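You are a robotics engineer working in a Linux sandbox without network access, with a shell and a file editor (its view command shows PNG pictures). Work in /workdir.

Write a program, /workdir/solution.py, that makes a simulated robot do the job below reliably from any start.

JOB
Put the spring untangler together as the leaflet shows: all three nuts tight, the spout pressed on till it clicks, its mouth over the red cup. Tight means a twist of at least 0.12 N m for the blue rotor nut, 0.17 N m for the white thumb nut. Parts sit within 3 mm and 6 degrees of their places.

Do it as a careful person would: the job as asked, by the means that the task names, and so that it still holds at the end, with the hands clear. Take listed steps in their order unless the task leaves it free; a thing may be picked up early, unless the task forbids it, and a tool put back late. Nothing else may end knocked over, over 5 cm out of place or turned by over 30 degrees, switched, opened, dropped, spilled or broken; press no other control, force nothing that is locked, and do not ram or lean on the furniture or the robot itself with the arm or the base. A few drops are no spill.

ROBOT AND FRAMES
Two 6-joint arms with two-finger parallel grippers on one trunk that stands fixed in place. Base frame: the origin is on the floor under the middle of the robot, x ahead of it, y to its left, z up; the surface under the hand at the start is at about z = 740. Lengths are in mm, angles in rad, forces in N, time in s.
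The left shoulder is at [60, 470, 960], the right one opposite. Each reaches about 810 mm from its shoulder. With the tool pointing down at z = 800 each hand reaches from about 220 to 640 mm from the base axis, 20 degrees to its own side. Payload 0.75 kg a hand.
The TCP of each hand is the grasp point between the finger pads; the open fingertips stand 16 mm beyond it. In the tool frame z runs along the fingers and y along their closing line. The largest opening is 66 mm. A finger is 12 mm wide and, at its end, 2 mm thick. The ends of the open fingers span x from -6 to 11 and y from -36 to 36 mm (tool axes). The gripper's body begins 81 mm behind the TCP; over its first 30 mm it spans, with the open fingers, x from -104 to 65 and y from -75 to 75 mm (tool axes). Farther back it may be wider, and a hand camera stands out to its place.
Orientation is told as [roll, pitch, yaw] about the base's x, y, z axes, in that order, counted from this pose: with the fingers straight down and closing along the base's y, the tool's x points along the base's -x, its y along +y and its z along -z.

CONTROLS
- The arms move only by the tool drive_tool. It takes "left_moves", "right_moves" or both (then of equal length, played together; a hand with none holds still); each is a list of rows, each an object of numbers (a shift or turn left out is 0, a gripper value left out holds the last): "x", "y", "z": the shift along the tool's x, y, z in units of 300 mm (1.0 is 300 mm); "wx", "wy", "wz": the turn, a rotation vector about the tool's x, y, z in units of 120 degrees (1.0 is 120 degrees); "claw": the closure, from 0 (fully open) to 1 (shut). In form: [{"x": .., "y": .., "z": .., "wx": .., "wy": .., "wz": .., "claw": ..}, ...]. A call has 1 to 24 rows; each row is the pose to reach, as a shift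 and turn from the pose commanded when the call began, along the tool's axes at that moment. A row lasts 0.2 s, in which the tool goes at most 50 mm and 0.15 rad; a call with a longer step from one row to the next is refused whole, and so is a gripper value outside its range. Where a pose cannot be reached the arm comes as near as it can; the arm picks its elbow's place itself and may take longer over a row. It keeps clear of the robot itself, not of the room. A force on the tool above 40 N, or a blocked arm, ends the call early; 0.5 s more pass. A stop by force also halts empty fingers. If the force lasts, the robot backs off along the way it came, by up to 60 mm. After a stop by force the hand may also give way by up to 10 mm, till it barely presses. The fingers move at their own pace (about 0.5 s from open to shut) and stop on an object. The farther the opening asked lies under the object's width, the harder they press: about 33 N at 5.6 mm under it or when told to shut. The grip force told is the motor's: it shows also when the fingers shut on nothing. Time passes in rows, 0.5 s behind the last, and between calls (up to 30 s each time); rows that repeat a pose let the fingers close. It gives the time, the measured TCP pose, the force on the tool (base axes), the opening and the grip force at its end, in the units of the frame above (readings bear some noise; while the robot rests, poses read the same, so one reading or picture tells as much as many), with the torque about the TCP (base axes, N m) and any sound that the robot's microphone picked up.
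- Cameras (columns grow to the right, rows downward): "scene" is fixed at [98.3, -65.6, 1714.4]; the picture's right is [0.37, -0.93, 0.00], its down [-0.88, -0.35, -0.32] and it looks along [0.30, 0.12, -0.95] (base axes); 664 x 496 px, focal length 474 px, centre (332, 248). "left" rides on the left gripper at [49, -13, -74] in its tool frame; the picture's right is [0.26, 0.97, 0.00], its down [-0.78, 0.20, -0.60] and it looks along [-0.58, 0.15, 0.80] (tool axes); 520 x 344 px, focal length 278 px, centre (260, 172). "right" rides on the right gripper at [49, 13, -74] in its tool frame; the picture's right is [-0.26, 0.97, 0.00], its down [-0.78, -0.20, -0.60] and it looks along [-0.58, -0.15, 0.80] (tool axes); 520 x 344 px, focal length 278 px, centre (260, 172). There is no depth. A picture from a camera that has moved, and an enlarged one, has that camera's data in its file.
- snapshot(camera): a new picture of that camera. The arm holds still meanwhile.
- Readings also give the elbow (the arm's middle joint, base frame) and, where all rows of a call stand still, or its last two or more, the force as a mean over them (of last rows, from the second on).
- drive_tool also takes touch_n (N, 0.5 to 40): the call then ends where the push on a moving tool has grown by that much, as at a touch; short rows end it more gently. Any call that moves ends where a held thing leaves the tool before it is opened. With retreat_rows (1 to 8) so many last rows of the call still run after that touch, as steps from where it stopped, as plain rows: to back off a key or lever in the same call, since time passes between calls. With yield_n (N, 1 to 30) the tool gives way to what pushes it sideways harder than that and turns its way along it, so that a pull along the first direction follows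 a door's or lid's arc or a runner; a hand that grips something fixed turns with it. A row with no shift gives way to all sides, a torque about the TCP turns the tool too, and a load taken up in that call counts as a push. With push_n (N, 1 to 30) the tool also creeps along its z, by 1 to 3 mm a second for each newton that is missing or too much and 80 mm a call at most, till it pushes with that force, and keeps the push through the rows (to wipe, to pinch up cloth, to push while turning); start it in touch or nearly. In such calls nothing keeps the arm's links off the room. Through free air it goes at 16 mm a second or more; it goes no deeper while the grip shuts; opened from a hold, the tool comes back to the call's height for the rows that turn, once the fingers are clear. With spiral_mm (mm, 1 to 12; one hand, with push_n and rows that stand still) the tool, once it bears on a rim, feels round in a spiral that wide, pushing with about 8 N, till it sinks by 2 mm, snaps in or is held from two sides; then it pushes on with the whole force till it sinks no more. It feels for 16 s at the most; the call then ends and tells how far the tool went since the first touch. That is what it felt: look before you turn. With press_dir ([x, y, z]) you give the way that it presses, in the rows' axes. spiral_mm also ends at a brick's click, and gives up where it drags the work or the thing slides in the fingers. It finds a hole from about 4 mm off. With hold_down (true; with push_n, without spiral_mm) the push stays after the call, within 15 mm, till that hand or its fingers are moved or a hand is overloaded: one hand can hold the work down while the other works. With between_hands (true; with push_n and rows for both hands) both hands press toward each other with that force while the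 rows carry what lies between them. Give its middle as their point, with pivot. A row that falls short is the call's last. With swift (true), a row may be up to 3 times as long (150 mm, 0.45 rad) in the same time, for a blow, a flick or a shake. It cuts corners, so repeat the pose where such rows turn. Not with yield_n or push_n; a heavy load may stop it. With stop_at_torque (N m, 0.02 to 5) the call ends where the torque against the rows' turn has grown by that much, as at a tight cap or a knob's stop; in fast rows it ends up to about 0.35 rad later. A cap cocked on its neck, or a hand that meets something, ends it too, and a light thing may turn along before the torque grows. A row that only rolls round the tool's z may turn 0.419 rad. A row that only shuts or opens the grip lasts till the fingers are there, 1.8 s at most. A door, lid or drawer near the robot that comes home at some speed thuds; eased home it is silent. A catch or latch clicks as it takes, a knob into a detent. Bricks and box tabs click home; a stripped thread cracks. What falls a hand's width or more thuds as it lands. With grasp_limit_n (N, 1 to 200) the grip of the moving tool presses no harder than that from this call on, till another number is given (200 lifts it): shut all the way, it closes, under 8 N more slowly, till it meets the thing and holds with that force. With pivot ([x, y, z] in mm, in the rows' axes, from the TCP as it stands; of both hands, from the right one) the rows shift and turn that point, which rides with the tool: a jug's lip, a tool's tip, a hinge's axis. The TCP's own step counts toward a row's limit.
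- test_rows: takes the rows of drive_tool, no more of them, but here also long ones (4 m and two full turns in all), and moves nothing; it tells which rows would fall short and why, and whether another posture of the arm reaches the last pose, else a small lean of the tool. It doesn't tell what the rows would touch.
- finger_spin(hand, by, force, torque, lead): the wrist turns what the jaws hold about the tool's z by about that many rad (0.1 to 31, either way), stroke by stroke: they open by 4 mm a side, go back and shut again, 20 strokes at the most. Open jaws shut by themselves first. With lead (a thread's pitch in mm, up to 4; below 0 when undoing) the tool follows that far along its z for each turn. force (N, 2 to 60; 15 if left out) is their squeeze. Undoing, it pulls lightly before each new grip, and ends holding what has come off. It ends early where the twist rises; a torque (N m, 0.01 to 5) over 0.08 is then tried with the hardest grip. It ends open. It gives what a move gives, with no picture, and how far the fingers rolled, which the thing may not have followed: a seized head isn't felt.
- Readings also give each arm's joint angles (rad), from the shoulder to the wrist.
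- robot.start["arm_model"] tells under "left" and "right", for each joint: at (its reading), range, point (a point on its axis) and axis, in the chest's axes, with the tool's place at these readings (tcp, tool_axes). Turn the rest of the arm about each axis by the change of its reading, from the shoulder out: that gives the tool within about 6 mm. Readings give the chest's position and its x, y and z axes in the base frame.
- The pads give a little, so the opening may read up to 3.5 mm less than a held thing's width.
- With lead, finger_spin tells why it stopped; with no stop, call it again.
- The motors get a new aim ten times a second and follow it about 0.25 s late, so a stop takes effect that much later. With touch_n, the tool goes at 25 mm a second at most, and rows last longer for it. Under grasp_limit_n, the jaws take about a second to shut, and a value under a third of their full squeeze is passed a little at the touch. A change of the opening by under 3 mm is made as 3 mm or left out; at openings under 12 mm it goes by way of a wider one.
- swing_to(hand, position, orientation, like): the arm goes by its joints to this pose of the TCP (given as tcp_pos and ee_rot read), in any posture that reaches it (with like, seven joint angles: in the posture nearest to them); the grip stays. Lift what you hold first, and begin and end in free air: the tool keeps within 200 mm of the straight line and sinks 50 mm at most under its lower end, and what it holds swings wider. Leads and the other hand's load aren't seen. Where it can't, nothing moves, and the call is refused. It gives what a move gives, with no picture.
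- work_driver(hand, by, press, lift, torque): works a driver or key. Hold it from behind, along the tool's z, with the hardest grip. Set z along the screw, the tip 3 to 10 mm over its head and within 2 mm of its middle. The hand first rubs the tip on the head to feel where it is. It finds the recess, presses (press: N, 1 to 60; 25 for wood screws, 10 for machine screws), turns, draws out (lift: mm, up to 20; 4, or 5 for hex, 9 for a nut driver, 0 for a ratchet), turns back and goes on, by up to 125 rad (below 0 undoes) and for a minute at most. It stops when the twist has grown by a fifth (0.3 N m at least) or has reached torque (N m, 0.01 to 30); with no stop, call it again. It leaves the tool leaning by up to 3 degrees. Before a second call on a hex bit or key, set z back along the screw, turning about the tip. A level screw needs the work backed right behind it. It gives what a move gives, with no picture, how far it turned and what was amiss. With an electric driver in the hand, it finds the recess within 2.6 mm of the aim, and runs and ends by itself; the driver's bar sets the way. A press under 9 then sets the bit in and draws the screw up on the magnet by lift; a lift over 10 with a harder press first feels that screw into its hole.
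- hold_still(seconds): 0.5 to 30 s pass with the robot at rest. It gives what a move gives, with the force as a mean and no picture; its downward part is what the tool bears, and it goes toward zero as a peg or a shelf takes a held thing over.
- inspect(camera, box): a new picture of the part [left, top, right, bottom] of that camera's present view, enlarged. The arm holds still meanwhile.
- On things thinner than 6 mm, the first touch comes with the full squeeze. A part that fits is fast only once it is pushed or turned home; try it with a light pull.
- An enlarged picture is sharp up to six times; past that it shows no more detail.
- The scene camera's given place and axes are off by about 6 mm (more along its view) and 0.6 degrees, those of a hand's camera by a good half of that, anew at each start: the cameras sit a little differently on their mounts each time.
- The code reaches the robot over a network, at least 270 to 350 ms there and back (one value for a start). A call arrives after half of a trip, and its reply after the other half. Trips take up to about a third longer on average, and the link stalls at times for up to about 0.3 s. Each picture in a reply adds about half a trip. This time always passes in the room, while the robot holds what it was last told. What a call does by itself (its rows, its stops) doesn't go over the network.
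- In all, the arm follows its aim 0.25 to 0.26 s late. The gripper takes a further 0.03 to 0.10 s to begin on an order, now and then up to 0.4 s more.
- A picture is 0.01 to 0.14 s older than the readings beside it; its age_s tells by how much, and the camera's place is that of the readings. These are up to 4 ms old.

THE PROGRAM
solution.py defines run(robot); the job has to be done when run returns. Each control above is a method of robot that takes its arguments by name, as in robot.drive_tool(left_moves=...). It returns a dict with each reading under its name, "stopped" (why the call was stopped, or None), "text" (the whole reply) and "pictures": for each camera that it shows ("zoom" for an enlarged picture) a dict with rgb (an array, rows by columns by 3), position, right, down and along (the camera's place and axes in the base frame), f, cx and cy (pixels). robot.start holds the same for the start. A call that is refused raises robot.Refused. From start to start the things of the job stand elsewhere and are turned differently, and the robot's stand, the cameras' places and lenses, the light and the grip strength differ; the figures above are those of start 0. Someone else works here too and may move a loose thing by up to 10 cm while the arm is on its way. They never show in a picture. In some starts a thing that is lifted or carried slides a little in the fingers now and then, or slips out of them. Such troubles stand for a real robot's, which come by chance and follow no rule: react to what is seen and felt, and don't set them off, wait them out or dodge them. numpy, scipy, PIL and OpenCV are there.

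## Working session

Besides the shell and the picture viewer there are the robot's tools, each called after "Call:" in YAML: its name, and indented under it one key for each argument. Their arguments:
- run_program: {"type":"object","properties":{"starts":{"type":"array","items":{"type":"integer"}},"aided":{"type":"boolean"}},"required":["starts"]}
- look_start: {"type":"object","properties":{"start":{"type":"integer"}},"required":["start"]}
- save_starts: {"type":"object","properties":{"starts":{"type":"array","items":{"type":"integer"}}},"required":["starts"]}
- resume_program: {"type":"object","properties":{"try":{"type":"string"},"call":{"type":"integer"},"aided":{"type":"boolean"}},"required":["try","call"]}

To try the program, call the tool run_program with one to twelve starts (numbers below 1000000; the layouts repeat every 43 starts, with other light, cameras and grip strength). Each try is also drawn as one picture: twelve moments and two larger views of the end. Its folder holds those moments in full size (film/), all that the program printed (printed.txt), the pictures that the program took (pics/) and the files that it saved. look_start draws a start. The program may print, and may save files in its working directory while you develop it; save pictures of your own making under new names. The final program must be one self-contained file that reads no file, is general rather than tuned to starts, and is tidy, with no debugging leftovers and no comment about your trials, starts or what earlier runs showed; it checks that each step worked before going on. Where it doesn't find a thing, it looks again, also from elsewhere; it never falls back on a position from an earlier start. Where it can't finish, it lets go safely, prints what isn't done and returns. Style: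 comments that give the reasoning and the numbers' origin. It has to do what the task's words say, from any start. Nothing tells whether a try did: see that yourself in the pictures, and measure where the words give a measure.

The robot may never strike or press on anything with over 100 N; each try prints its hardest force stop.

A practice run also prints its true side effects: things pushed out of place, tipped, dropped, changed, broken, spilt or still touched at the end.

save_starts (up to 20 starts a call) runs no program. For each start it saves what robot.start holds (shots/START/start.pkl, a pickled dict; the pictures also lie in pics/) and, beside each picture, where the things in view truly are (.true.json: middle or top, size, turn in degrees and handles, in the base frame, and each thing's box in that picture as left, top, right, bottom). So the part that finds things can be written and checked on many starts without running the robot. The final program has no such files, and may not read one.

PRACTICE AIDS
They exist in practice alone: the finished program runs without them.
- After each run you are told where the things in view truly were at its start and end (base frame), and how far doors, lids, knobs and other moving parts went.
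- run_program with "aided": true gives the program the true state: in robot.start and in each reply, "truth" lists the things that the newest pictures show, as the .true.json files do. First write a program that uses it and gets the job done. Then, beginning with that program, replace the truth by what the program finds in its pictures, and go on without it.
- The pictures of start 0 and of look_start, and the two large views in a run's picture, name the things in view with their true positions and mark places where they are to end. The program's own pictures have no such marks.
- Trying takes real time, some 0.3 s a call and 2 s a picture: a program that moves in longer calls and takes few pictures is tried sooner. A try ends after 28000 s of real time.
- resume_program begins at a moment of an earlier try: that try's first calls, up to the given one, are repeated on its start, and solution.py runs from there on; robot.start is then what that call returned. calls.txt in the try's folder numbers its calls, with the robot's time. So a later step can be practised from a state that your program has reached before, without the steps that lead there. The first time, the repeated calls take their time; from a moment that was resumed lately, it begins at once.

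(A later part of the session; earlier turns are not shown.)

```bash
cd /workdir && cat src/20_shapes.py src/25_parts.py | cut -c1-130 | head -c 29000
```

```text
# -------------------------------------------------------------------------------------- shapes

class Shape:
    """A rigid thing: the edges that a picture shows of it, coloured spots, and its solid."""

    def __init__(self):
        self.points, self.tangents = np.zeros((0, 3)), np.zeros((0, 3))
        self.spots, self.spot_normals, self.colours = np.zeros((0, 3)), np.zeros((0, 3)), []
        self.limbs, self.pipes = [], []               # outlines that depend on the viewpoint
        self.cones, self.blocks, self.balls = [], [], []
        self.underside = None                         # a Shape of edges that show from below only

    def edge(self, points, tangents):
        self.points = np.vstack([self.points, points])
        self.tangents = np.vstack([self.tangents, tangents])

    def circle(self, x, y, z, r, first=0.0, last=2 * PI, step=2.0):
        n = max(int(r * (last - first) / step), int(2.5 * (last - first)))
        a = first + (np.arange(n) + 0.5) / n * (last - first)
        self.edge(np.c_[x + r * np.cos(a), y + r * np.sin(a), z + 0 * a],
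                  np.c_[-np.sin(a), np.cos(a), 0 * a])

    def line(self, a, b, step=2.5):
        a, b = np.array(a, float), np.array(b, float)
        n = max(2, int(norm(b - a) / step))
        t = (np.arange(n)[:, None] + 1) / (n + 1)
        self.edge(a + t * (b - a), np.tile(unit(b - a), (n, 1)))

    def cone(self, x, y, z0, z1, r0, r1=None, outline=True, solid=True):
        cone = (x, y, z0, z1, r0, r0 if r1 is None else r1)
        if outline:
            self.limbs.append(cone)
        if solid:
            self.cones.append(cone)

    def hull(self, corners):
        hull = ConvexHull(corners)
        planes = np.unique(hull.equations.round(5), axis=0)
        self.blocks.append((planes[:, :3], -planes[:, 3], hull.points[hull.simplices]))

    def block(self, low, high):
        self.hull(list(product(*zip(low, high))))

    def paint(self, colour, spots, normals=UP):
        spots = np.array(spots, float)
        self.spots = np.vstack([self.spots, spots])
        self.spot_normals = np.vstack([self.spot_normals, np.broadcast_to(normals, spots.shape)])
        self.colours += [colour] * len(spots)

    def paint_ring(self, colour, x, y, z, r, n, facing=(0, 1)):
        """Spots on a circle; `facing` is their normal's outward and upward part."""
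        a = (np.arange(n) + 0.5) * 2 * PI / n
        out = np.c_[np.cos(a), np.sin(a), 0 * a]
        self.paint(colour, [x, y, z] + r * out, facing[0] * out + facing[1] * UP)

    def bottom(self, colour, *radii):
        """A flat underside with circles of these radii on it."""
        self.underside = Shape()
        for r in radii:
            self.underside.circle(0, 0, 0, r, step=min(0.2 * r, 2))
        self.paint_ring(colour, 0, 0, 0, 0.8 * max(radii), 10, (0, -1))

    def edges(self, eye):
        """Edge points and their tangents as seen from `eye`, hidden ones included."""
        shapes = [self, self.underside] if self.underside and eye[2] < 0 else [self]
        P, T = [s.points for s in shapes], [s.tangents for s in shapes]
        for x, y, z0, z1, r0, r1 in self.limbs:
            e = eye - [x, y, z0]
            cosine = (r0 + (r1 - r0) / (z1 - z0) * e[2]) / max(np.hypot(e[0], e[1]), 1e-6)
            if abs(cosine) > 0.95:
                continue
            n = max(2, int(np.hypot(z1 - z0, r1 - r0) / 2.5))
            t = (np.arange(n)[:, None] + 1) / (n + 1)
            for side in (1, -1):
                a = np.arctan2(e[1], e[0]) + side * np.arccos(cosine)
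                out = np.array([np.cos(a), np.sin(a), 0])
                low, high = [x, y, z0] + r0 * out, [x, y, z1] + r1 * out
                P.append(low + t * (high - low))
                T.append(np.tile(unit(high - low), (n, 1)))
        for middle, along, r in self.pipes:
            v = eye - middle
            v -= along * (v * along).sum(1, keepdims=True)
            d = np.maximum(np.linalg.norm(v, axis=1, keepdims=True), r)
            for side in (1, -1):
                P.append(middle + r / d * (r / d * v
                                           + side * np.sqrt(1 - (r / d) ** 2) * np.cross(along, v)))
                T.append(along)
        return np.vstack(P), np.vstack(T)

    def hides(self, P, eye, grow=-0.3):
        """Which of the points the solid, grown by `grow`, covers as seen from `eye`."""
        D = eye - P
        hidden = np.zeros(len(P), bool)
        for normals, limits, _ in self.blocks:
            room, rate = limits + grow - P @ normals.T, D @ normals.T
            t = room / np.where(abs(rate) < 1e-9, 1e-9, rate)
            hidden |= (np.where(rate <= -1e-9, t, 0).max(1).clip(0)
                       < np.where(rate > -1e-9, t, 1).min(1).clip(None, 1))
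        for centre, r in self.balls:
            t = (((centre - P) * D).sum(1) / (D * D).sum(1)).clip(0, 1)
            hidden |= np.linalg.norm(centre - P - t[:, None] * D, axis=1) < r + grow
        rise = np.where(abs(D[:, 2]) < 1e-9, 1e-9, D[:, 2])
        for x, y, z0, z1, r0, r1 in self.cones:
            a, b = (z0 - grow - P[:, 2]) / rise, (z1 + grow - P[:, 2]) / rise
            low, high = np.minimum(a, b).clip(0), np.maximum(a, b).clip(None, 1)
            slope = (r1 - r0) / (z1 - z0)
            r, dr, off = r0 + grow + slope * (P[:, 2] - z0), slope * rise, P[:, :2] - [x, y]
            A = (D[:, :2] ** 2).sum(1) - dr * dr
            B, C = (off * D[:, :2]).sum(1) - r * dr, (off * off).sum(1) - r * r
            nearest = np.clip(-B / np.maximum(A, 1e-9), low, np.maximum(low, high))
            hidden |= (low < high) & (np.min([A * t * t + 2 * B * t + C
                                              for t in (low, nearest, high)], axis=0) < 0)
        return hidden

    def skin(self, step=3.0):
        """Points all over the solid's surface, for keeping clear of it."""
        out = []
        for x, y, z0, z1, r0, r1 in self.cones or self.limbs:
            rings = [(z0 + t * (z1 - z0), r0 + t * (r1 - r0))
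                     for t in np.linspace(0, 1, int((z1 - z0) / step) + 2)]
            if self.cones:
                rings += [(z1, r) for r in np.arange(0, r1, step)]
            for z, r in rings:
                a = np.linspace(0, 2 * PI, int(2 * PI * r / step) + 4)
                out.append(np.c_[x + r * np.cos(a), y + r * np.sin(a), z + 0 * a])
        for a, b, c in (triangle for *_, triangles in self.blocks for triangle in triangles):
            for t in np.linspace(0, 1, int(max(norm(b - a), norm(c - a)) / step) + 2):
                out.append(np.linspace(a + t * (b - a), a + t * (c - a),
                                       int(t * norm(c - b) / step) + 2))
        ways = np.array([unit(v) for v in np.mgrid[-1:2, -1:2, -1:2].reshape(3, -1).T if v.any()])
        out = np.vstack(out + [centre + r * ways for centre, r in self.balls])
        return out[np.unique((out / (0.7 * step)).round(), axis=0, return_index=True)[1]]


# All sizes below were measured by fitting these same edges to close-ups from many sides. A part's
# origin is the middle of its underside, and z points up as it sits in the finished untangler.
RING_TOP, DISC_TOP, COLLAR_TOP, SHAFT_TIP, ROD_TIP = 72.0, 76.2, 80.2, 109.6, 166.0
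ROD_Y, DISH_X, DISH_FLOOR, DISH_TOP = 52.0, 92.0, 72.0, 78.0
ROTOR_HEIGHT, DRUM_HEIGHT, LID_THICK = 16.0, 70.0, 8.0
LID_TOP = RING_TOP + DRUM_HEIGHT + LID_THICK
SOCKET_X, SOCKET_TOP, SPIGOT_X, SPIGOT_TOP = -18.0, 22.0, 24.0, 20.0
SPOUT_RISE, SPOUT_SPAN, SPOUT_COLLAR, FUNNEL_SUNK = 33.0, 67.0, 15.7, 17.0
PLATE = np.array([(-58, -62), (126, -62), (126, 62), (-58, 62)], float)


def base_shape():
    """Origin on the table under the shaft; x points to the cup's dish."""
    s = Shape()
    for a, b in zip(PLATE, np.roll(PLATE, 1, 0)):
        s.line((*a, 10), (*b, 10), step=4)
    s.block((-58, -62, 0), (126, 62, 10))
    s.paint("grey", [(x, y, 10) for x in range(-48, 120, 24) for y in (-52, -26, 26, 52)])
    s.cone(0, 0, 10, 66, 41.9)                                                     # motor
    s.circle(0, 0, 11, 41.8, step=4)
    s.paint_ring("blue", 0, 0, 22, 41.7, 16, (1, 0))
    s.cone(0, 0, 66, RING_TOP, 47, outline=False)
    s.circle(0, 0, 66, 47, step=4)
    s.circle(0, 0, RING_TOP, 47, step=3)
    s.cone(0, 0, 70, DISC_TOP, 36, outline=False)
    s.circle(0, 0, DISC_TOP, 36, step=3)
    s.paint_ring("grey", 0, 0, DISC_TOP, 26, 12)
    s.block((-10, -61, 65), (10, 61, 71.4))                                        # the rods' ears
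    for side in (1, -1):
        corners = [(x, side * y, 71.4) for x, y in ((-10, 47), (-10, 61), (10, 61), (10, 47))]
        for a, b in zip(corners, corners[1:]):
            s.line(a, b)
        s.cone(0, side * ROD_Y, RING_TOP, ROD_TIP - 1, 2.8)
        s.circle(0, side * ROD_Y, ROD_TIP, 2)
    s.cone(0, 0, 75, COLLAR_TOP, 7, outline=False)                                 # shaft
    s.circle(0, 0, COLLAR_TOP, 7)
    s.cone(0, 0, COLLAR_TOP, 95.4, 3.9)
    s.cone(0, 0, 95.4, SHAFT_TIP - 1, 2.8)
    s.circle(0, 0, SHAFT_TIP, 2)
    s.cone(DISH_X, 0, 10, 66, 11.9)                                                # dish
    s.cone(DISH_X, 0, 66, DISH_TOP, 28.5)
    s.circle(DISH_X, 0, 66, 28.5, step=3)
    s.circle(DISH_X, 0, DISH_TOP + 0.4, 28.5, step=3)
    s.circle(DISH_X, 0, DISH_TOP - 0.4, 24.7, step=3)
    s.paint_ring("grey", DISH_X, 0, DISH_TOP, 14, 6)
    return s


def rotor_shape():
    s = Shape()
    s.cone(0, 0, 0, 4, 29, outline=False)
    s.circle(0, 0, 4, 29)
    s.cone(0, 0, 4, ROTOR_HEIGHT, 9)
    s.circle(0, 0, ROTOR_HEIGHT, 9, step=1)
    s.circle(0, 0, ROTOR_HEIGHT, 4.15, step=1)
    s.block((-28, -1.5, 0), (28, 1.5, 14))
    s.block((-1.5, -28, 0), (1.5, 28, 14))
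    for k in range(4):
        for side in (1.5, -1.5):
            s.line(rz(k * PI / 2) @ (10, side, 14), rz(k * PI / 2) @ (28, side, 14))
    s.paint_ring("orange", 0, 0, 4, 24, 16)
    s.paint_ring("orange", 0, 0, ROTOR_HEIGHT, 6.5, 6)
    s.bottom("orange", 29, 4.15)
    return s


def nut_shape(colour, r, height, boss):
    s = Shape()
    s.cone(0, 0, 0, 5.6, boss, outline=False)
    s.cone(0, 0, 5.6, height, r)
    s.circle(0, 0, height, r, step=1)
    s.circle(0, 0, 5.6, r)
    s.circle(0, 0, height, 3.05, step=0.6)
    s.paint_ring(colour, 0, 0, height, r - 2.5, 12)
    s.paint_ring(colour, 0, 0, height, 5.5, 6)
    s.paint_ring(colour, 0, 0, 10, r, 10, (1, 0))
    s.paint("dark", [(0, 0, height), (0, 0, 0)], [UP, -UP])
    s.bottom(colour, boss, 3.05)
    return s


def drum_shape():
    s = Shape()
    s.cone(0, 0, 0, DRUM_HEIGHT, 40, solid=False)              # one sees through it
    for z, r in product((0, DRUM_HEIGHT), (37, 40)):
        s.circle(0, 0, z, r, step=2.5)
    for z in (15, 35, 55):
        s.paint_ring("glass", 0, 0, z, 40, 14, (1, 0))
    return s


def lid_shape():
    """The spigot for the spout lies toward +x, the funnel's socket toward -x."""
    s, big, small = Shape(), 43.0, 9.1
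    a = np.arcsin((big - small) / ROD_Y)
    for half in (0, PI):
        s.circle(0, 0, LID_THICK, big, half - a, half + a)
        s.circle(0, ROD_Y * np.cos(half), LID_THICK, small, half + a, half + PI - a)
        s.circle(0, ROD_Y * np.cos(half), LID_THICK, 3.85, step=0.8)
        for side in (1, -1):
            s.line(rz(half) @ (side * big * np.cos(a), big * np.sin(a), LID_THICK),
                   rz(half) @ (side * small * np.cos(a), ROD_Y + small * np.sin(a), LID_THICK))
    s.underside = Shape()
    s.underside.edge(s.points * (1, 1, 0), s.tangents)
    s.underside.circle(SOCKET_X, 0, 0, 9.35)
    s.underside.circle(SPIGOT_X, 0, 0, 4.75, step=1)
    for t in np.linspace(-1, 1, 17):
        s.cone(0, t * ROD_Y, 0, LID_THICK, big - (big - small) * abs(t), outline=False)
    s.cone(SOCKET_X, 0, LID_THICK, SOCKET_TOP, 12.4, outline=False)
    s.circle(SOCKET_X, 0, SOCKET_TOP, 12.4)
    s.circle(SOCKET_X, 0, SOCKET_TOP, 9.35)
    s.cone(SPIGOT_X, 0, LID_THICK, SPIGOT_TOP - 1, 7.9)
    s.circle(SPIGOT_X, 0, SPIGOT_TOP, 7.0, step=1)
    s.circle(SPIGOT_X, 0, SPIGOT_TOP, 4.75, step=1)
    s.paint("dark", [(x * k, y, LID_THICK) for k in (1, -1) for x, y in
                     ((3, 0), (36, 12), (36, -12), (24, 28), (24, -28), (8, 24), (8, -24),
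                      (10, 44), (10, -44))])
    s.paint_ring("grey", SPIGOT_X, 0, SPIGOT_TOP, 6.2, 6)
    s.paint_ring("dark", 0, 0, 0, 34, 10, (0, -1))
    return s


def cup_shape():
    s = Shape()
    s.cone(0, 0, 0, 48, 24)
    s.circle(0, 0, 48, 24, step=1.5)
    s.circle(0, 0, 48, 21.8, step=1.5)
    s.circle(0, 0, 0, 24)
    s.paint_ring("red", 0, 0, 48, 19, 12)
    for z in (8, 36):
        s.paint_ring("red", 0, 0, z, 24, 12, (1, 0))
    s.paint_ring("red", 0, 0, 0, 16, 10, (0, -1))
    return s


def funnel_shape():
    s = Shape()
    s.cone(0, 0, 0, 13, 8)
    s.cone(0, 0, 13, 42, 9, 28)
    s.cone(0, 0, 42, 52, 28)
    s.circle(0, 0, 52, 28, step=1.5)
    s.circle(0, 0, 52, 25.8, step=1.5)
    s.circle(0, 0, 42, 28)
    s.paint_ring("yellow", 0, 0, 52, 23, 14)
    s.paint_ring("yellow", 0, 0, 52, 12, 6)
    for z, r in ((6, 8), (20, 13.6), (34, 22.8), (46, 28)):
        s.paint_ring("yellow", 0, 0, z, r, 10, (1, -0.6 * (13 < z < 42)))
    s.bottom("yellow", 7.7, 5.5)
    return s


def spout_shape():
    """Origin in the mouth of the collar that goes on the lid; x points to the outlet."""
    s, r, inner, outer, mouth = Shape(), 7.9, 10.0, 16.0, -8.0
    path = [((0, 0, z), UP) for z in np.linspace(SPOUT_COLLAR + 1.5, SPOUT_RISE - inner, 3)]
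    path += [((inner * (1 - np.cos(a)), 0, SPOUT_RISE - inner * (1 - np.sin(a))),
              (np.sin(a), 0, np.cos(a))) for a in np.linspace(0, PI / 2, 9)[1:-1]]
    path += [((x, 0, SPOUT_RISE), (1, 0, 0)) for x in np.linspace(inner, SPOUT_SPAN - outer, 18)]
    path += [((SPOUT_SPAN - outer * (1 - np.sin(a)), 0, SPOUT_RISE - outer * (1 - np.cos(a))),
              (np.cos(a), 0, -np.sin(a))) for a in np.linspace(0, PI / 2, 11)[1:-1]]
    middle, along = (np.array(v, float) for v in zip(*path))
    s.pipes.append((middle, along, r))
    s.balls += [(centre, r - 0.2) for centre in middle]
    s.cone(0, 0, 0, SPOUT_COLLAR, 11)
    s.cone(SPOUT_SPAN, 0, mouth, SPOUT_RISE - outer, r)
    s.circle(0, 0, 0, 11, step=1.5)
    s.circle(0, 0, SPOUT_COLLAR, 11, step=1.5)
    s.circle(SPOUT_SPAN, 0, mouth, r, step=1.5)
    inside = [*middle[::2], *[(SPOUT_SPAN, 0, z) for z in (-3, 2, 7, 12)],
              *[(x, 0, z) for x in (-6, 0, 6) for z in (4, 11)]]
    s.paint("white", inside, (0, 0, 0))                       # no normal: seen from any side
    return s


def board_shape():
    """The wooden peg board: no part of the job, but parts may lie on or against it."""
    s, corners = Shape(), np.array([(-49, -62), (49, -62), (49, 62), (-49, 62)])
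    for a, b in zip(corners, np.roll(corners, 1, 0)):
        s.line((*a, 12), (*b, 12))
    s.block((-49, -62, 0), (49, 62, 12))
    for x, y, low, top, r in ((-10.8, 28.3, 12, 26, 4.7), (-31, -40, 12, 25.6, 11),
                              (-31, -40, 25.6, 38, 6.5), (36.2, -41.4, 12, 20.5, 10.3)):
        s.cone(x, y, low, top, r, outline=False)
        s.circle(x, y, top, r, step=2.5)
    s.paint("wood", [(x, y, 12) for x in range(-40, 41, 20) for y in range(-52, 53, 26)])
    return s


SHAPES = {"base": base_shape(), "board": board_shape(), "rotor": rotor_shape(),
          "drum": drum_shape(), "lid": lid_shape(), "cup": cup_shape(), "funnel": funnel_shape(),
          "spout": spout_shape(), "blue nut": nut_shape("blue", 11.5, 14, 7.2),
          "white nut": nut_shape("white", 12.1, 15, 7.6)}


@lru_cache(maxsize=None)
def skin(name):
    if name == "drum":                                # its edge model has no solid
        return np.vstack([SHAPES[name].skin(2.5) * (k, k, 1) for k in (1, 37 / 40)])
    return SHAPES[name].skin(2.5)


def size_of(name):
    return np.ptp(skin(name), axis=0).max() / 2


def colour_of(name):
    colours = SHAPES[name].colours
    return max(colours, key=colours.count)


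def middle_of(name, T):
    points = skin(name)
    return apply(T, (points.min(0) + points.max(0)) / 2)


FINGER_TIP, PAD_X, WIDEST = 16.0, 3.4, 66.0


@lru_cache(maxsize=None)
def fingers_shape(opening):
    """Both fingers in the tool frame: wedges whose middle lies PAD_X off the wrist's axis."""
    s = Shape()
    for side in (1, -1):
        def corner(back, across, outer):
            half, y = ((5.0 + 0.21 * back, min(1.8 + 0.43 * back, 26)) if outer
                       else (4.6 + 0.35 * back, 0.095 * back))
            return PAD_X + across * min(half, 28), side * (opening / 2 + y), FINGER_TIP - back
        s.hull([corner(*c) for c in product((0, 56, 67, 92), (1, -1), (0, 1))])
        s.line(corner(0.1, 1, 0), corner(0.4, -1, 0), step=1.5)
        s.line(corner(1, 1, 1), corner(33, 1, 1), step=1.5)
        s.line(corner(1, -1, 0), corner(30, -1, 0), step=1.5)
    return s


def hand_shape():
    """The gripper behind the fingers: rail, camera, the block opposite it, and the wrist."""
    s = Shape()
    s.block((-25, -76, -112), (28, 76, -76))
    s.block((25, -28, -105), (66, 28, -67))
    s.block((-114, -28, -150), (-25, 28, -100))
    s.block((-40, -42, -240), (40, 42, -112))
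    return s


# ------------------------------------------------------------------------------ parts and holds

class Hold:
    """A way to grip a part: the tool's pose in the part's frame, and the width between the pads."""

    def __init__(self, contact, closing, approach, width, beyond=6.0, pad=PAD_X, fits=True, cost=0.0):
        R = np.array([np.cross(closing, approach), closing, approach]).T
        self.G = pose(contact - R @ (pad, 0, FINGER_TIP - beyond), R)
        self.contact, self.width, self.beyond, self.cost = contact, width, beyond, cost
        self.fits = fits                              # whether the part can be assembled so
        self.opening, self.margin = min(width + 13, WIDEST), 2.5      # margin: to its neighbours

    def slid(self, G):
        """This hold as it has really turned out."""
        hold = copy(self)
        hold.G = G
        return hold

    def snug(self):
        """This hold for a tight spot: the fingers open less and don't go as deep."""
        hold = self.slid(self.G @ pose((0, 0, 2.5 - self.beyond)))
        hold.opening, hold.margin = self.width + 6.5, 1.4
        return hold


def fan(contact, closing, approach, width, leans, both=False, **details):
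    """Holds that lean about the closing line, so that the pads stay flat on the part."""
    closings = [np.array(closing, float)] + both * [-np.array(closing, float)]
    return [Hold(np.array(contact, float), c, turn(np.multiply(closing, lean * DEG)) @ approach,
                 width, **details) for c in closings for lean in leans]


def make_holds():
    x, y, down = np.eye(3)[0], np.eye(3)[1], -UP
    upright = (0, 15, -15, 30, -30, 42, -42, 52, -52)
    fallen = (70, -70, 90, -90, 110, -110, 135, -135, 160, -160, 180)
    holds = {
        "rotor": (fan((20, 0, 11.5), y, down, 3, upright[:3], beyond=5)
                  + fan((21, 0, 11.5), y, down, 3, upright[:7], True, beyond=2.5, fits=False, cost=1)),
        "drum": fan((0, 38.5, 62), y, down, 3, upright, True, beyond=7),
        "lid": [h for a in np.arange(12) * PI / 6
                for h in fan((SOCKET_X, 0, 17), rz(a) @ y, down, 24.8, upright[:7], beyond=5.5)],
        "spout": fan((3, 0, 25.5), y, down, 15.8, (0, 12, -12), True),
        "base": []}
    for a in np.arange(24) * PI / 12:                 # round things, which let the base swivel
        holds["base"] += fan((DISH_X, 0, 72), rz(a) @ y, down, 57, upright)
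        holds["base"] += fan((0, 0, 90), rz(a) @ y, down, 7.8, upright, cost=2)
    for side in (1, -1):
        for along in (30, 38, 46):
            holds["spout"] += fan((along, 0, SPOUT_RISE), UP, side * y, 15.8, upright, True,
                                  beyond=4.5, fits=False)
        for leg, width in (((SPOUT_SPAN, 0, 3), 15.8), ((0, 0, 8), 22)):
            holds["spout"] += fan(leg, x, side * y, width, upright, True, beyond=4.5, fits=False,
                                  cost=2)
    for name, height, width in (("cup", 36, 48), ("funnel", 47, 56)):
        holds[name] = fan((0, 0, height), y, down, width, upright)
        holds[name] += fan((0, 0, height), y, down, width, fallen, fits=False)
    for name, width in (("blue nut", 23), ("white nut", 24.4)):
        # To be spun, a nut has to sit on the wrist's axis.
        holds[name] = fan((0, 0, 10), y, down, width, (0,), pad=0)
        holds[name] += fan((0, 0, 10), y, down, width, upright[1:] + fallen[:6], fits=False)
        holds[name] += fan((0, 0, 6.4), y, down, width, fallen[6:], beyond=3.5, fits=False)
    return holds


HOLDS = make_holds()
ROUND = [pose(R=rz(a)) for a in np.arange(24) * PI / 12]
# Turns about its own axis that leave a part looking the same.
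SAME = {"rotor": ROUND[::6], **dict.fromkeys(("lid", "spout", "base", "board"), ROUND[:1])}


class Part:
    """`place` is its pose on the base, `entry` how far above that it meets what it goes on."""

    def __init__(self, name, place=(0, 0, 0), entry=0.0):
        self.name, self.shape = name, SHAPES[name]
        self.place, self.entry = pose(place), entry
        self.hover = 45.0 if name == "drum" else entry + 16           # the drum, over the rotor
        self.T, self.fitted = None, False             # T: where it lies; None while not known
        self.hold = self.came_from = None             # how and where it was last picked up
        self.astray = False                           # whether it may have landed on the untangler
        self.height, self.tight = 0.0, False          # of a nut on its thread
        self.same = SAME.get(name, ROUND)
        self.turns = ROUND if name == "rotor" else self.same          # that it may be fitted with


def make_parts():
    """In the leaflet's order."""
    hub, lid = COLLAR_TOP + ROTOR_HEIGHT, RING_TOP + DRUM_HEIGHT
    return [Part("rotor", (0, 0, COLLAR_TOP), SHAFT_TIP - COLLAR_TOP),
            Part("blue nut", (0, 0, hub), SHAFT_TIP - hub),
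            Part("drum", (0, 0, RING_TOP), DISC_TOP - RING_TOP),
            Part("lid", (0, 0, lid), ROD_TIP - lid),
            Part("white nut", (0, ROD_Y, LID_TOP), ROD_TIP - LID_TOP),
            Part("white nut", (0, -ROD_Y, LID_TOP), ROD_TIP - LID_TOP),
            Part("cup", (DISH_X, 0, DISH_FLOOR), DISH_TOP - DISH_FLOOR),
            Part("spout", (SPIGOT_X, 0, LID_TOP), SPIGOT_TOP - LID_THICK),
            Part("funnel", (SOCKET_X, 0, lid + SOCKET_TOP - FUNNEL_SUNK), FUNNEL_SUNK)]


# Thin plastic is held gently, in N.
GRIP_LIMIT = {"cup": 12, "funnel": 12}


def laid(name, R):
    """The pose in which a thing in this attitude touches the table, centred on the origin."""
    points = skin(name) @ R[:3, :3].T
    low, high = points.min(0), points.max(0)
    return pose(-np.r_[(low + high)[:2] / 2, low[2]], R[:3, :3])


def make_rests():
    """The attitudes in which each thing can lie on the table, the usual one first."""
    side, over = ry(PI / 2), rx(PI)
    # On its side the funnel rests on its band and the tip of its stem, the spout on its collar.
    rests = {"blue nut": [side, over], "white nut": [side, over], "cup": [side, over],
             "rotor": [over], "lid": [over], "drum": [side], "base": [], "board": [],
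             "funnel": [ry(np.arctan2(42, 20)), over]}
    rests = {name: [np.eye(3)] + more for name, more in rests.items()}
    rests["spout"] = [ry(2.5 * DEG) @ rx(side * 90 * DEG) for side in (1, -1)]
    return {name: [laid(name, R) for R in rests[name]] for name in rests}


RESTS = make_rests()


def levelled(name, T):
    """T set exactly to a resting attitude, if it is within 4 degrees of one."""
    middle = skin(name).mean(0)
    for rest in RESTS[name] if name != "spout" else []:
        up = T[:3, :3] @ rest[2, :3]
        if name not in SAME:                          # a round thing rests at any turn
            up = T[:3, :3] @ np.r_[unit(T[2, :2] + 1e-9) * norm(rest[2, :2]), rest[2, 2]]
        if up[2] > np.cos(4 * DEG):
            R = turn(np.cross(up, UP)) @ T[:3, :3]
            return pose(apply(T, middle) - R @ middle, R)
    return T


def spinless(part, cov):
    """Takes the freedom to turn about its own axis from a round thing: no picture shows it."""
    if part.name in SAME:
        return cov
    keep = np.diag([1, 1, 1, 1, 1, 0.0])
    return keep @ cov @ keep + spread(0.01, 0.01)


def perched(name, T):
    """Whether a thing is up on the untangler rather than down on the table."""
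    return apply(T, skin(name))[:, 2].min() > TABLE + 40


def resting(part, T, shift, height=0.8, tilt=0.5):
    """Uncertainty of a thing that lies about and may be `shift` mm off."""
    if part.name == "spout":                          # it lies at any angle, propped on other things
        height, tilt = max(height, 0.5 + 0.5 * shift), max(tilt, 1 + shift)
    elif perched(part.name, T):
        height, tilt = max(height, 1 + shift), max(tilt, 2 + 2 * shift)
    return spinless(part, seen_from(pose(middle_of(part.name, T)), T, (shift, shift, height),
                                    (tilt, tilt, 1.5 * shift)))


def convincing(name, found):
    """The drum has hardly a colour of its own, and glare can hide the lid's."""
    paint = found.paint > 0.45 or name == "lid" and found.edges > 0.7
    if name == "drum":                                # on its side, any straight edge would fit it
        paint = found.paint > 0.1 or found.T[2, 2] > 0.9
    return (found.count >= (300 if name == "base" else 20) and found.edges > 0.45
            and found.all_round > 0.12 and paint)
```

```bash
cd /workdir && cat src/30_vision.py
```

```text
# -------------------------------------------------------------------------------------- vision

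# Colours are told in log(R/G), log(B/G) and log brightness. The table's green, the commonest colour
# of any view, gives each camera's cast: neutral grey lies this far from it.
GREY_FROM_GREEN = np.array([0.24, 0.17, 0.0])
# Hue (degrees), its half width and the least strength of each paint in that plane.
PAINTS = {"orange": (-52, 16, 0.62), "red": (-8, 18, 0.5), "yellow": (-83, 12, 0.85),
          "blue": (139, 28, 0.35), "green": (-143, 20, 0.17), "wood": (-55, 18, 0.3)}
WAYS = 8                                              # edge directions that are told apart


def ramp(v, low, high):
    return np.clip((v - low) / (high - low), 0, 1)


def log_colour(rgb):
    v = np.log(cv2.GaussianBlur(rgb.astype(np.float32), (0, 0), 0.9) + 6)
    return np.dstack([v[..., 0] - v[..., 1], v[..., 2] - v[..., 1], v.mean(2)])


def green_in(rgb):
    """The table's log colour in a wide view, whatever the camera's cast: the colour that is common
    there while the grey that goes with it, of leaflets and robot, is common too."""
    v, step = log_colour(rgb).reshape(-1, 3), 0.02
    counts = np.histogram2d(*v[v[:, 2] > 3.5, :2].T, 100, [(-1, 1)] * 2)[0]
    counts = ndimage.gaussian_filter(counts, 1.5)
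    both = counts * ndimage.shift(counts, -GREY_FROM_GREEN[:2] / step, order=1)
    hue = (np.array(np.unravel_index(both.argmax(), both.shape)) + 0.5) * step - 1
    return np.r_[hue, 4.5]


def table_colour(rgb, usual):
    """The table's log colour in this picture and the share of the picture that it fills."""
    v = log_colour(rgb)
    green = (v[..., :2] < usual[:2] + 0.11).all(-1) & (v[..., 2] > 3.5)
    return (np.median(v[green], axis=0), green.mean()) if green.any() else (usual, 0.0)


class Picture:
    def __init__(self, data, green, camera=None):
        self.rgb, self.f, self.green, self.camera = data["rgb"], float(data["f"]), green, camera
        self.q = self.opening = None                  # of the arm that carries the camera
        self.centre = np.array([data["cx"], data["cy"]]) - 0.5
        self.size = np.array(self.rgb.shape[1::-1])
        axes = np.array([data["right"], data["down"], data["along"]]).T
        self.told = pose(data["position"], Rotation.from_matrix(axes).as_matrix())
        self.pose = self.told                         # replaced by the calibrated pose
        self.blinds = []                              # (shape, pose in the camera's frame)
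        self.cache = {}
        self.grain = float(np.median(np.linalg.norm(self.soft[2:] - self.soft[:-2], axis=2))) / 2

    @property
    def soft(self):
        """The picture smoothed; the square root evens out the grain between light and dark."""
        if "soft" not in self.cache:
            self.cache["soft"] = np.sqrt(cv2.GaussianBlur(self.rgb.astype(np.float32), (0, 0), 0.9) + 4)
        return self.cache["soft"]

    def pixels(self, in_camera):
        return self.centre + self.f * in_camera[..., :2] / np.maximum(in_camera[..., 2:], 1.0)

    def project(self, points):
        return self.pixels(apply(inv(self.pose), points))

    def inside(self, uv, margin=3):
        return ((uv >= margin) & (uv <= self.size - 1 - margin)).all(-1)

    def colour(self, name):
        """How well each pixel matches a colour, 0 to 1."""
        if "hue" not in self.cache:
            v = log_colour(self.rgb) - (self.green + GREY_FROM_GREEN).astype(np.float32)
            self.cache["hue"] = (np.arctan2(v[..., 1], v[..., 0]) / DEG,
                                 np.hypot(v[..., 0], v[..., 1]), v[..., 2])
        if name not in self.cache:
            hue, strength, light = self.cache["hue"]

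            def near(middle, width):
                return ramp(abs((hue - middle + 180) % 360 - 180), 1.4 * width, 0.8 * width)
            if name in PAINTS:
                middle, width, least = PAINTS[name]
                match = near(middle, width) * ramp(strength, 0.6 * least, 1.1 * least)
            elif name == "glass":                     # the drum turns the green behind it bluish
                match = near(172, 22) * ramp(strength, 0.07, 0.13) * ramp(strength, 0.45, 0.3)
            else:
                low, high = {"grey": (-0.5, -0.2), "white": (-0.1, 0.3), "dark": (-0.1, -0.4)}[name]
                match = ramp(strength, 0.2, 0.11) * ramp(light, low, high)
            self.cache[name] = match.astype(np.float32)
        return self.cache[name]

    def evidence(self, blur, colours):
        """Maps of edge strength for each direction, then of the colours, at half size."""
        if "ways" not in self.cache:
            gx, gy = (cv2.Sobel(self.soft, -1, *d, ksize=5) / 128 for d in ((1, 0), (0, 1)))
            xx, xy, yy = ((a * b).sum(2) for a, b in ((gx, gx), (gx, gy), (gy, gy)))
            xx, xy, yy = (cv2.GaussianBlur(m, (0, 0), 1.0) for m in (xx, xy, yy))
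            scale = xx + yy + (0.03 + 1.5 * self.grain) ** 2
            self.cache["ways"] = [
                np.maximum(((xx - yy) * c + 2 * xy * s) / scale, 0) ** 2
                for c, s in np.float32([(np.cos(a), np.sin(a)) for a in np.arange(WAYS) * 2 * PI / WAYS])]
        key = (blur, tuple(colours))
        if key not in self.cache:
            def smooth(m, sigma):
                half = cv2.resize(m.astype(np.float32), None, fx=0.5, fy=0.5,
                                  interpolation=cv2.INTER_AREA)
                return cv2.GaussianBlur(half, (0, 0), max(sigma / 2, 0.3))
            # Busy backgrounds such as the leaflet have edges everywhere: only the excess counts.
            busy = smooth(np.mean(self.cache["ways"], axis=0), 10)
            maps = [(smooth(m, blur) - busy) * (1 + blur / 4) for m in self.cache["ways"]]
            maps += [smooth(self.colour(name), blur / 2) - 0.3 for name in colours]
            self.cache[key] = np.pad(np.array(maps), ((0, 0), (1, 1), (1, 1)))
        return self.cache[key]

    def look_up(self, maps, layer, uv):
        u = np.clip(uv[..., 0] * 0.5 + 1.25, 0, maps.shape[2] - 1).astype(np.int32)
        v = np.clip(uv[..., 1] * 0.5 + 1.25, 0, maps.shape[1] - 1).astype(np.int32)
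        return maps[layer, v, u]

    def crossings(self, uv, normal, reach):
        """Edge strength along each normal, out to `reach` pixels either way."""
        steps = np.arange(-reach - 1, reach + 2)[None, :, None]
        along, total = np.c_[-normal[:, 1], normal[:, 0]], 0
        for side in (-3, -1.5, 0, 1.5, 3):
            at = (uv[:, None] + steps * normal[:, None] + side * along[:, None]).astype(np.float32)
            total = total + cv2.remap(self.soft, at[..., 0], at[..., 1], cv2.INTER_CUBIC,
                                      borderMode=cv2.BORDER_REPLICATE)
        return np.linalg.norm(total[:, 2:] - total[:, :-2], axis=2) / 10


class Sight:
    """What one picture should show of a body: a list of (shape, pose on the body)."""

    def __init__(self, picture, body, T, others=()):
        self.picture = picture
        self.to_camera = inv(picture.pose) @ T
        eye = inv(self.to_camera)[:3, 3]
        solids = [(s, inv(A), -0.3) for s, A in body]
        solids += [(s, inv(A) @ T, 1.0) for s, A in others]
        solids += [(s, inv(A) @ self.to_camera, 1.5) for s, A in picture.blinds]

        def shown(P, own=True):
            in_camera = apply(self.to_camera, P)
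            ok = (in_camera[:, 2] > 15) & picture.inside(picture.pixels(in_camera))
            for shape, A, grow in solids[0 if own else len(body):]:
                ok[ok] = ~shape.hides(apply(A, P[ok]), apply(A, eye), grow)
            return ok
        edges = [(s.edges(apply(inv(A), eye)), A) for s, A in body]
        P = np.vstack([apply(A, p) for (p, _), A in edges])
        tangents = np.vstack([t @ A[:3, :3].T for (_, t), A in edges])
        ok = shown(P)
        self.points, self.in_camera = P[ok], apply(self.to_camera, P[ok])
        self.uv = picture.pixels(self.in_camera)
        t = picture.pixels(apply(self.to_camera, P[ok] + 0.05 * tangents[ok])) - self.uv
        self.normal = np.c_[t[:, 1], -t[:, 0]] / (np.linalg.norm(t, axis=1, keepdims=True) + 1e-12)
        spots = np.vstack([apply(A, s.spots) for s, A in body])
        facing = np.vstack([s.spot_normals @ A[:3, :3].T for s, A in body])
        any_side = ~facing.any(1)
        ok = np.where(any_side, shown(spots, own=False), shown(spots + 0.5 * facing)
                      & ((facing * (eye - spots)).sum(1) > 0.15 * norm(eye)))
        self.spots = spots[ok]
        self.colours = [c for c, k in zip(sum((s.colours for s, _ in body), []), ok) if k]

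    def outward(self):
        """The edges' normals, turned to point away from the middle of what shows."""
        middle = (self.uv.min(0) + self.uv.max(0)) / 2
        return self.normal * np.sign(((self.uv - middle) * self.normal).sum(1, keepdims=True))

    def slopes(self):
        """Pixels that each edge point moves along its normal for a six-vector of the body."""
        c, n = self.in_camera, self.normal
        g = np.c_[n / c[:, 2:], -(n * c[:, :2]).sum(1) / c[:, 2] ** 2] @ self.to_camera[:3, :3]
        return self.picture.f * np.c_[g, np.cross(self.points, g)]

    def offsets(self, sigma):
        """Distance to the likeliest edge along each normal, and a weight (0 where none shows)."""
        reach = int(2.5 * sigma + 2)
        E = self.picture.crossings(self.uv, self.normal, reach)
        steps, middle = np.arange(1 - reach, reach), E[:, 1:-1]
        floor = 0.015 + 1.2 * self.picture.grain
        peak = (middle >= E[:, :-2]) & (middle > E[:, 2:]) & (middle > floor)
        merit = peak * np.sqrt(np.minimum(middle, 0.5)) * np.exp(-0.5 * (steps / sigma) ** 2)
        i, j = np.arange(len(E)), merit.argmax(1)
        a, b, c = E[i, j], E[i, j + 1], E[i, j + 2]
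        found = merit.max(1) > 0
        between = np.where(found, 0.5 * (a - c) / np.minimum(a - 2 * b + c, -1e-9), 0)
        return steps[j] + between, found * ramp(b, 0.5 * floor, 0.15 + 2 * floor)

    def merit(self, R, p, blur):
        """Evidence for the body moved by each of the turns R and shifts p."""
        names = sorted(set(self.colours))
        skip = max(1, len(self.points) // 220)
        n = self.normal[::skip]
        layer = np.r_[np.round(np.arctan2(n[:, 1], n[:, 0]) / PI * WAYS) % WAYS,
                      [WAYS + names.index(c) for c in self.colours]].astype(int)
        weight = np.r_[np.full(len(n), 1 / max(len(n), 1)),
                       np.full(len(self.spots), 0.6 / max(len(self.spots), 8))]
        P = np.vstack([self.points[::skip], self.spots]).astype(np.float32)
        C = self.to_camera
        moved = P @ (C[:3, :3] @ R).transpose(0, 2, 1).astype(np.float32)
        moved += apply(C, p)[:, None].astype(np.float32)
        maps = self.picture.evidence(blur, names)
        return self.picture.look_up(maps, layer, self.picture.pixels(moved)) @ weight

    def paint_match(self):
        if not len(self.spots):
            return 0.0
        uv = self.picture.pixels(apply(self.to_camera, self.spots)).round().astype(int)
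        return float(np.mean([self.picture.colour(c)[v, u] for c, (u, v) in zip(self.colours, uv)]))


class Fit:
    """A fitted pose. `edges` is the share of its edges found, `paint` that of its colours, and
    `all_round` the share of edges found on the side that does worst."""

    def __init__(self, T, information=np.zeros((6, 6)), edges=0.0, paint=0.0, count=0, all_round=0.0):
        self.T, self.information = T, information
        self.edges, self.paint, self.count, self.all_round = edges, paint, count, all_round
        self.merit = edges + 0.4 * paint


def settle(pictures, body, T, prior, cov, others=(), sigmas=(3, 2, 1.5, 1.2, 1)):
    """Robust least squares on the edges nearest to where the pose T puts them."""
    stiff = np.linalg.inv(cov)
    for sigma in sigmas:
        sights = [s for s in (Sight(p, body, T, others) for p in pictures) if len(s.points)]
        if not sights:
            return Fit(T)
        d, w = (np.concatenate(v) for v in zip(*(s.offsets(sigma) for s in sights)))
        J, x, off = np.vstack([s.slopes() for s in sights]), np.zeros(6), gap(T, prior)
        for _ in range(4):
            # Neighbouring points err together, so each counts as good to about 1.5 px only.
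            weight = 0.45 * w / (1 + ((d - J @ x) / (0.6 * sigma)) ** 2)
            information = J.T @ (weight[:, None] * J)
            x = np.linalg.solve(information + stiff, J.T @ (weight * d) + stiff @ off)
        T = T @ nudge(x)
    found = np.exp(-0.5 * ((d - J @ x) / 0.9) ** 2) * np.minimum(2 * w, 1)
    angles = np.arange(WAYS) * 2 * PI / WAYS
    outward = np.vstack([s.outward() for s in sights])
    ways = (outward @ [np.cos(angles), np.sin(angles)]).clip(0) ** 3
    all_round = ((found @ ways + 1) / (ways.sum(0) + 2)).min()     # a hidden side counts as half
    return Fit(T, information, float(found.mean()), np.mean([s.paint_match() for s in sights]),
               len(d), all_round)


def fit(pictures, body, prior, cov, others=(), rivals=3):
    """The body's pose near `prior`: a population search on blurred evidence, then `settle`."""
    sights = [s for s in (Sight(p, body, prior, others) for p in pictures) if len(s.points) > 8]
    if not sights:
        return Fit(prior)
    root = np.linalg.cholesky(cov)
    moves = np.vstack([s.slopes() for s in sights]) @ root
    # Steps are scaled so that each direction moves the edges by about the present blur.
    power, axes = np.linalg.eigh(moves.T @ moves / len(moves))
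    reach = np.sqrt(power.clip(1e-9))
    rng = np.random.default_rng(0)
    z = np.vstack([np.zeros(6), 1.3 * rng.normal(size=(min(int(60 * reach[-1]) + 200, 2500), 6))])
    for blur in [b for b in (12, 6, 3) if b < reach[-1]] + [1.5]:
        for size in (1.0, 0.6, 0.35):
            x = z @ root.T
            merit = sum(s.merit(turn(x[:, 3:]), x[:, :3], blur) for s in sights) / len(sights)
            z = z[np.argsort(0.003 * (z * z).sum(1) - merit)]
            best = []                                 # unlike leaders, so that rivals stay alive
            for candidate in z[:200]:
                if len(best) < 12 and all(norm((candidate - b) @ axes * reach) > size * blur
                                          for b in best):
                    best.append(candidate)
            best = np.array(best)
            step = np.minimum(size * blur / reach, 0.6) * rng.normal(size=(420, 6))
            parents = (len(best) * rng.random(420) ** 2).astype(int)
            z = np.vstack([best, best[parents] + step @ axes.T])
    starts = [prior @ nudge(root @ b) for b in best[:1]]
    starts += [prior @ nudge(root @ b) for b in best[1:]
               if norm((b - best[0]) @ axes * reach) > 2][:rivals - 1]
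    rough = [settle(pictures, body, T, prior, cov, others, (2.5, 1.5)) for T in starts]
    return settle(pictures, body, max(rough, key=lambda f: f.merit).T, prior, cov, others,
                  (1.5, 1.2, 1))


def tempered(name, found, prior, cov, eye):
    """One picture tells distance only by apparent size, and an edge may show 0.3 mm off. So along
    the line of sight the prior gets back some of the say that the fit has taken from it."""
    ray = apply(inv(found.T), eye) - middle_of(name, np.eye(4))
    noise = spread(0.1, 0.1)
    noise[:3, :3] += np.outer(ray, ray) * (0.6 / np.ptp(skin(name)[:, :2], axis=0).min()) ** 2
    stiff, kept = np.linalg.inv(cov), np.linalg.inv(np.eye(6) + found.information @ noise)
    return found.T @ nudge(np.linalg.solve(kept @ found.information + stiff,
                                           (np.eye(6) - kept) @ stiff @ gap(found.T, prior)))


def scan(picture, name, body, cell, taken=()):
    """(merit, rest, pose) of the likeliest ways in which a thing rests with its middle in this
    cell, and not where the points `taken` stand."""
    middle, radius = cell.mean(0), size_of(name)
    scale, blur = picture.f / norm(middle - picture.pose[:3, 3]), 1.2 + 0.08 * radius
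    spots = np.mgrid[cell[0, 0]:cell[-1, 0]:1.4 * blur, cell[0, 1]:cell[-1, 1]:1.4 * blur,
                     middle[2]:middle[2] + 0.5].reshape(3, -1).T
    if len(taken):
        spots = spots[cKDTree(taken[:, :2]).query(spots[:, :2])[0] > 0.4 * radius]
    uv = picture.project(spots + UP * skin(name)[:, 2].mean() * (name != "spout"))
    spots, uv = spots[picture.inside(uv)], uv[picture.inside(uv)].astype(int)
    if name != "drum":                                # its colour depends on what is behind it
        colour = picture.colour(colour_of(name))
        near, far = (cv2.blur(colour, (int(k * radius * scale) + 1,) * 2)[uv[:, 1], uv[:, 0]]
                     for k in (1.4, 5))
        spots = spots[(near > 0.12) & ((far < 0.55) | (radius > 30))]     # else it is the leaflet
    found = []
    for number, rest in enumerate(RESTS[name] if len(spots) else []):
        still = name not in SAME and abs(rest[2, 2]) > 0.99
        for yaw in np.arange(0, 1 if still else 90 if name == "rotor" else 360, 10) * DEG:
            T = flat(*spots.mean(0)[:2], yaw, middle[2]) @ rest
            sight, shifts = Sight(picture, body, T), (spots - spots.mean(0))
            if len(sight.points) > 8:
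                merit = sight.merit(np.eye(3)[None].repeat(len(spots), 0), shifts @ T[:3, :3],
                                    round(blur * scale, 0) + 0.5)
                for _ in range(2):
                    k = merit.argmax()
                    found.append((merit[k], number, pose(shifts[k]) @ T))
                    merit[np.linalg.norm(spots - spots[k], axis=1) < radius] = -np.inf
    return found


def spill(picture, name, T, beside):
    """The share of a thing's colour just outside its outline: high on a patch that is too big.
    The points `beside` are those of other things, which may have that colour too."""
    def mm_from(mask):
        pixels = cv2.distanceTransform(mask, cv2.DIST_L2, 3).clip(0, 1e4)
        return pixels * norm((T - picture.pose)[:3, 3]) / picture.f
    uv, theirs = (picture.project(P).astype(np.int32) for P in (apply(T, skin(name)), beside))
    outside, free = np.ones((2, *picture.rgb.shape[:2]), np.uint8)
    cv2.fillConvexPoly(outside, cv2.convexHull(uv), 0)
    free[tuple(theirs[picture.inside(theirs)].T[::-1])] = 0
    ring = (abs(mm_from(outside) - 4.5) < 2.5) & (mm_from(free) > 2.5)
    return float(picture.colour(colour_of(name))[ring].mean()) if ring.any() else 0.0


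def alone(name):
    return [(SHAPES[name], np.eye(4))]


def seen_from(camera, T, shift, degrees):
    """What a camera's pose error means as an error of the body at T."""
    A = adjoint(inv(T) @ camera)
    return A @ spread(shift, degrees) @ A.T
```

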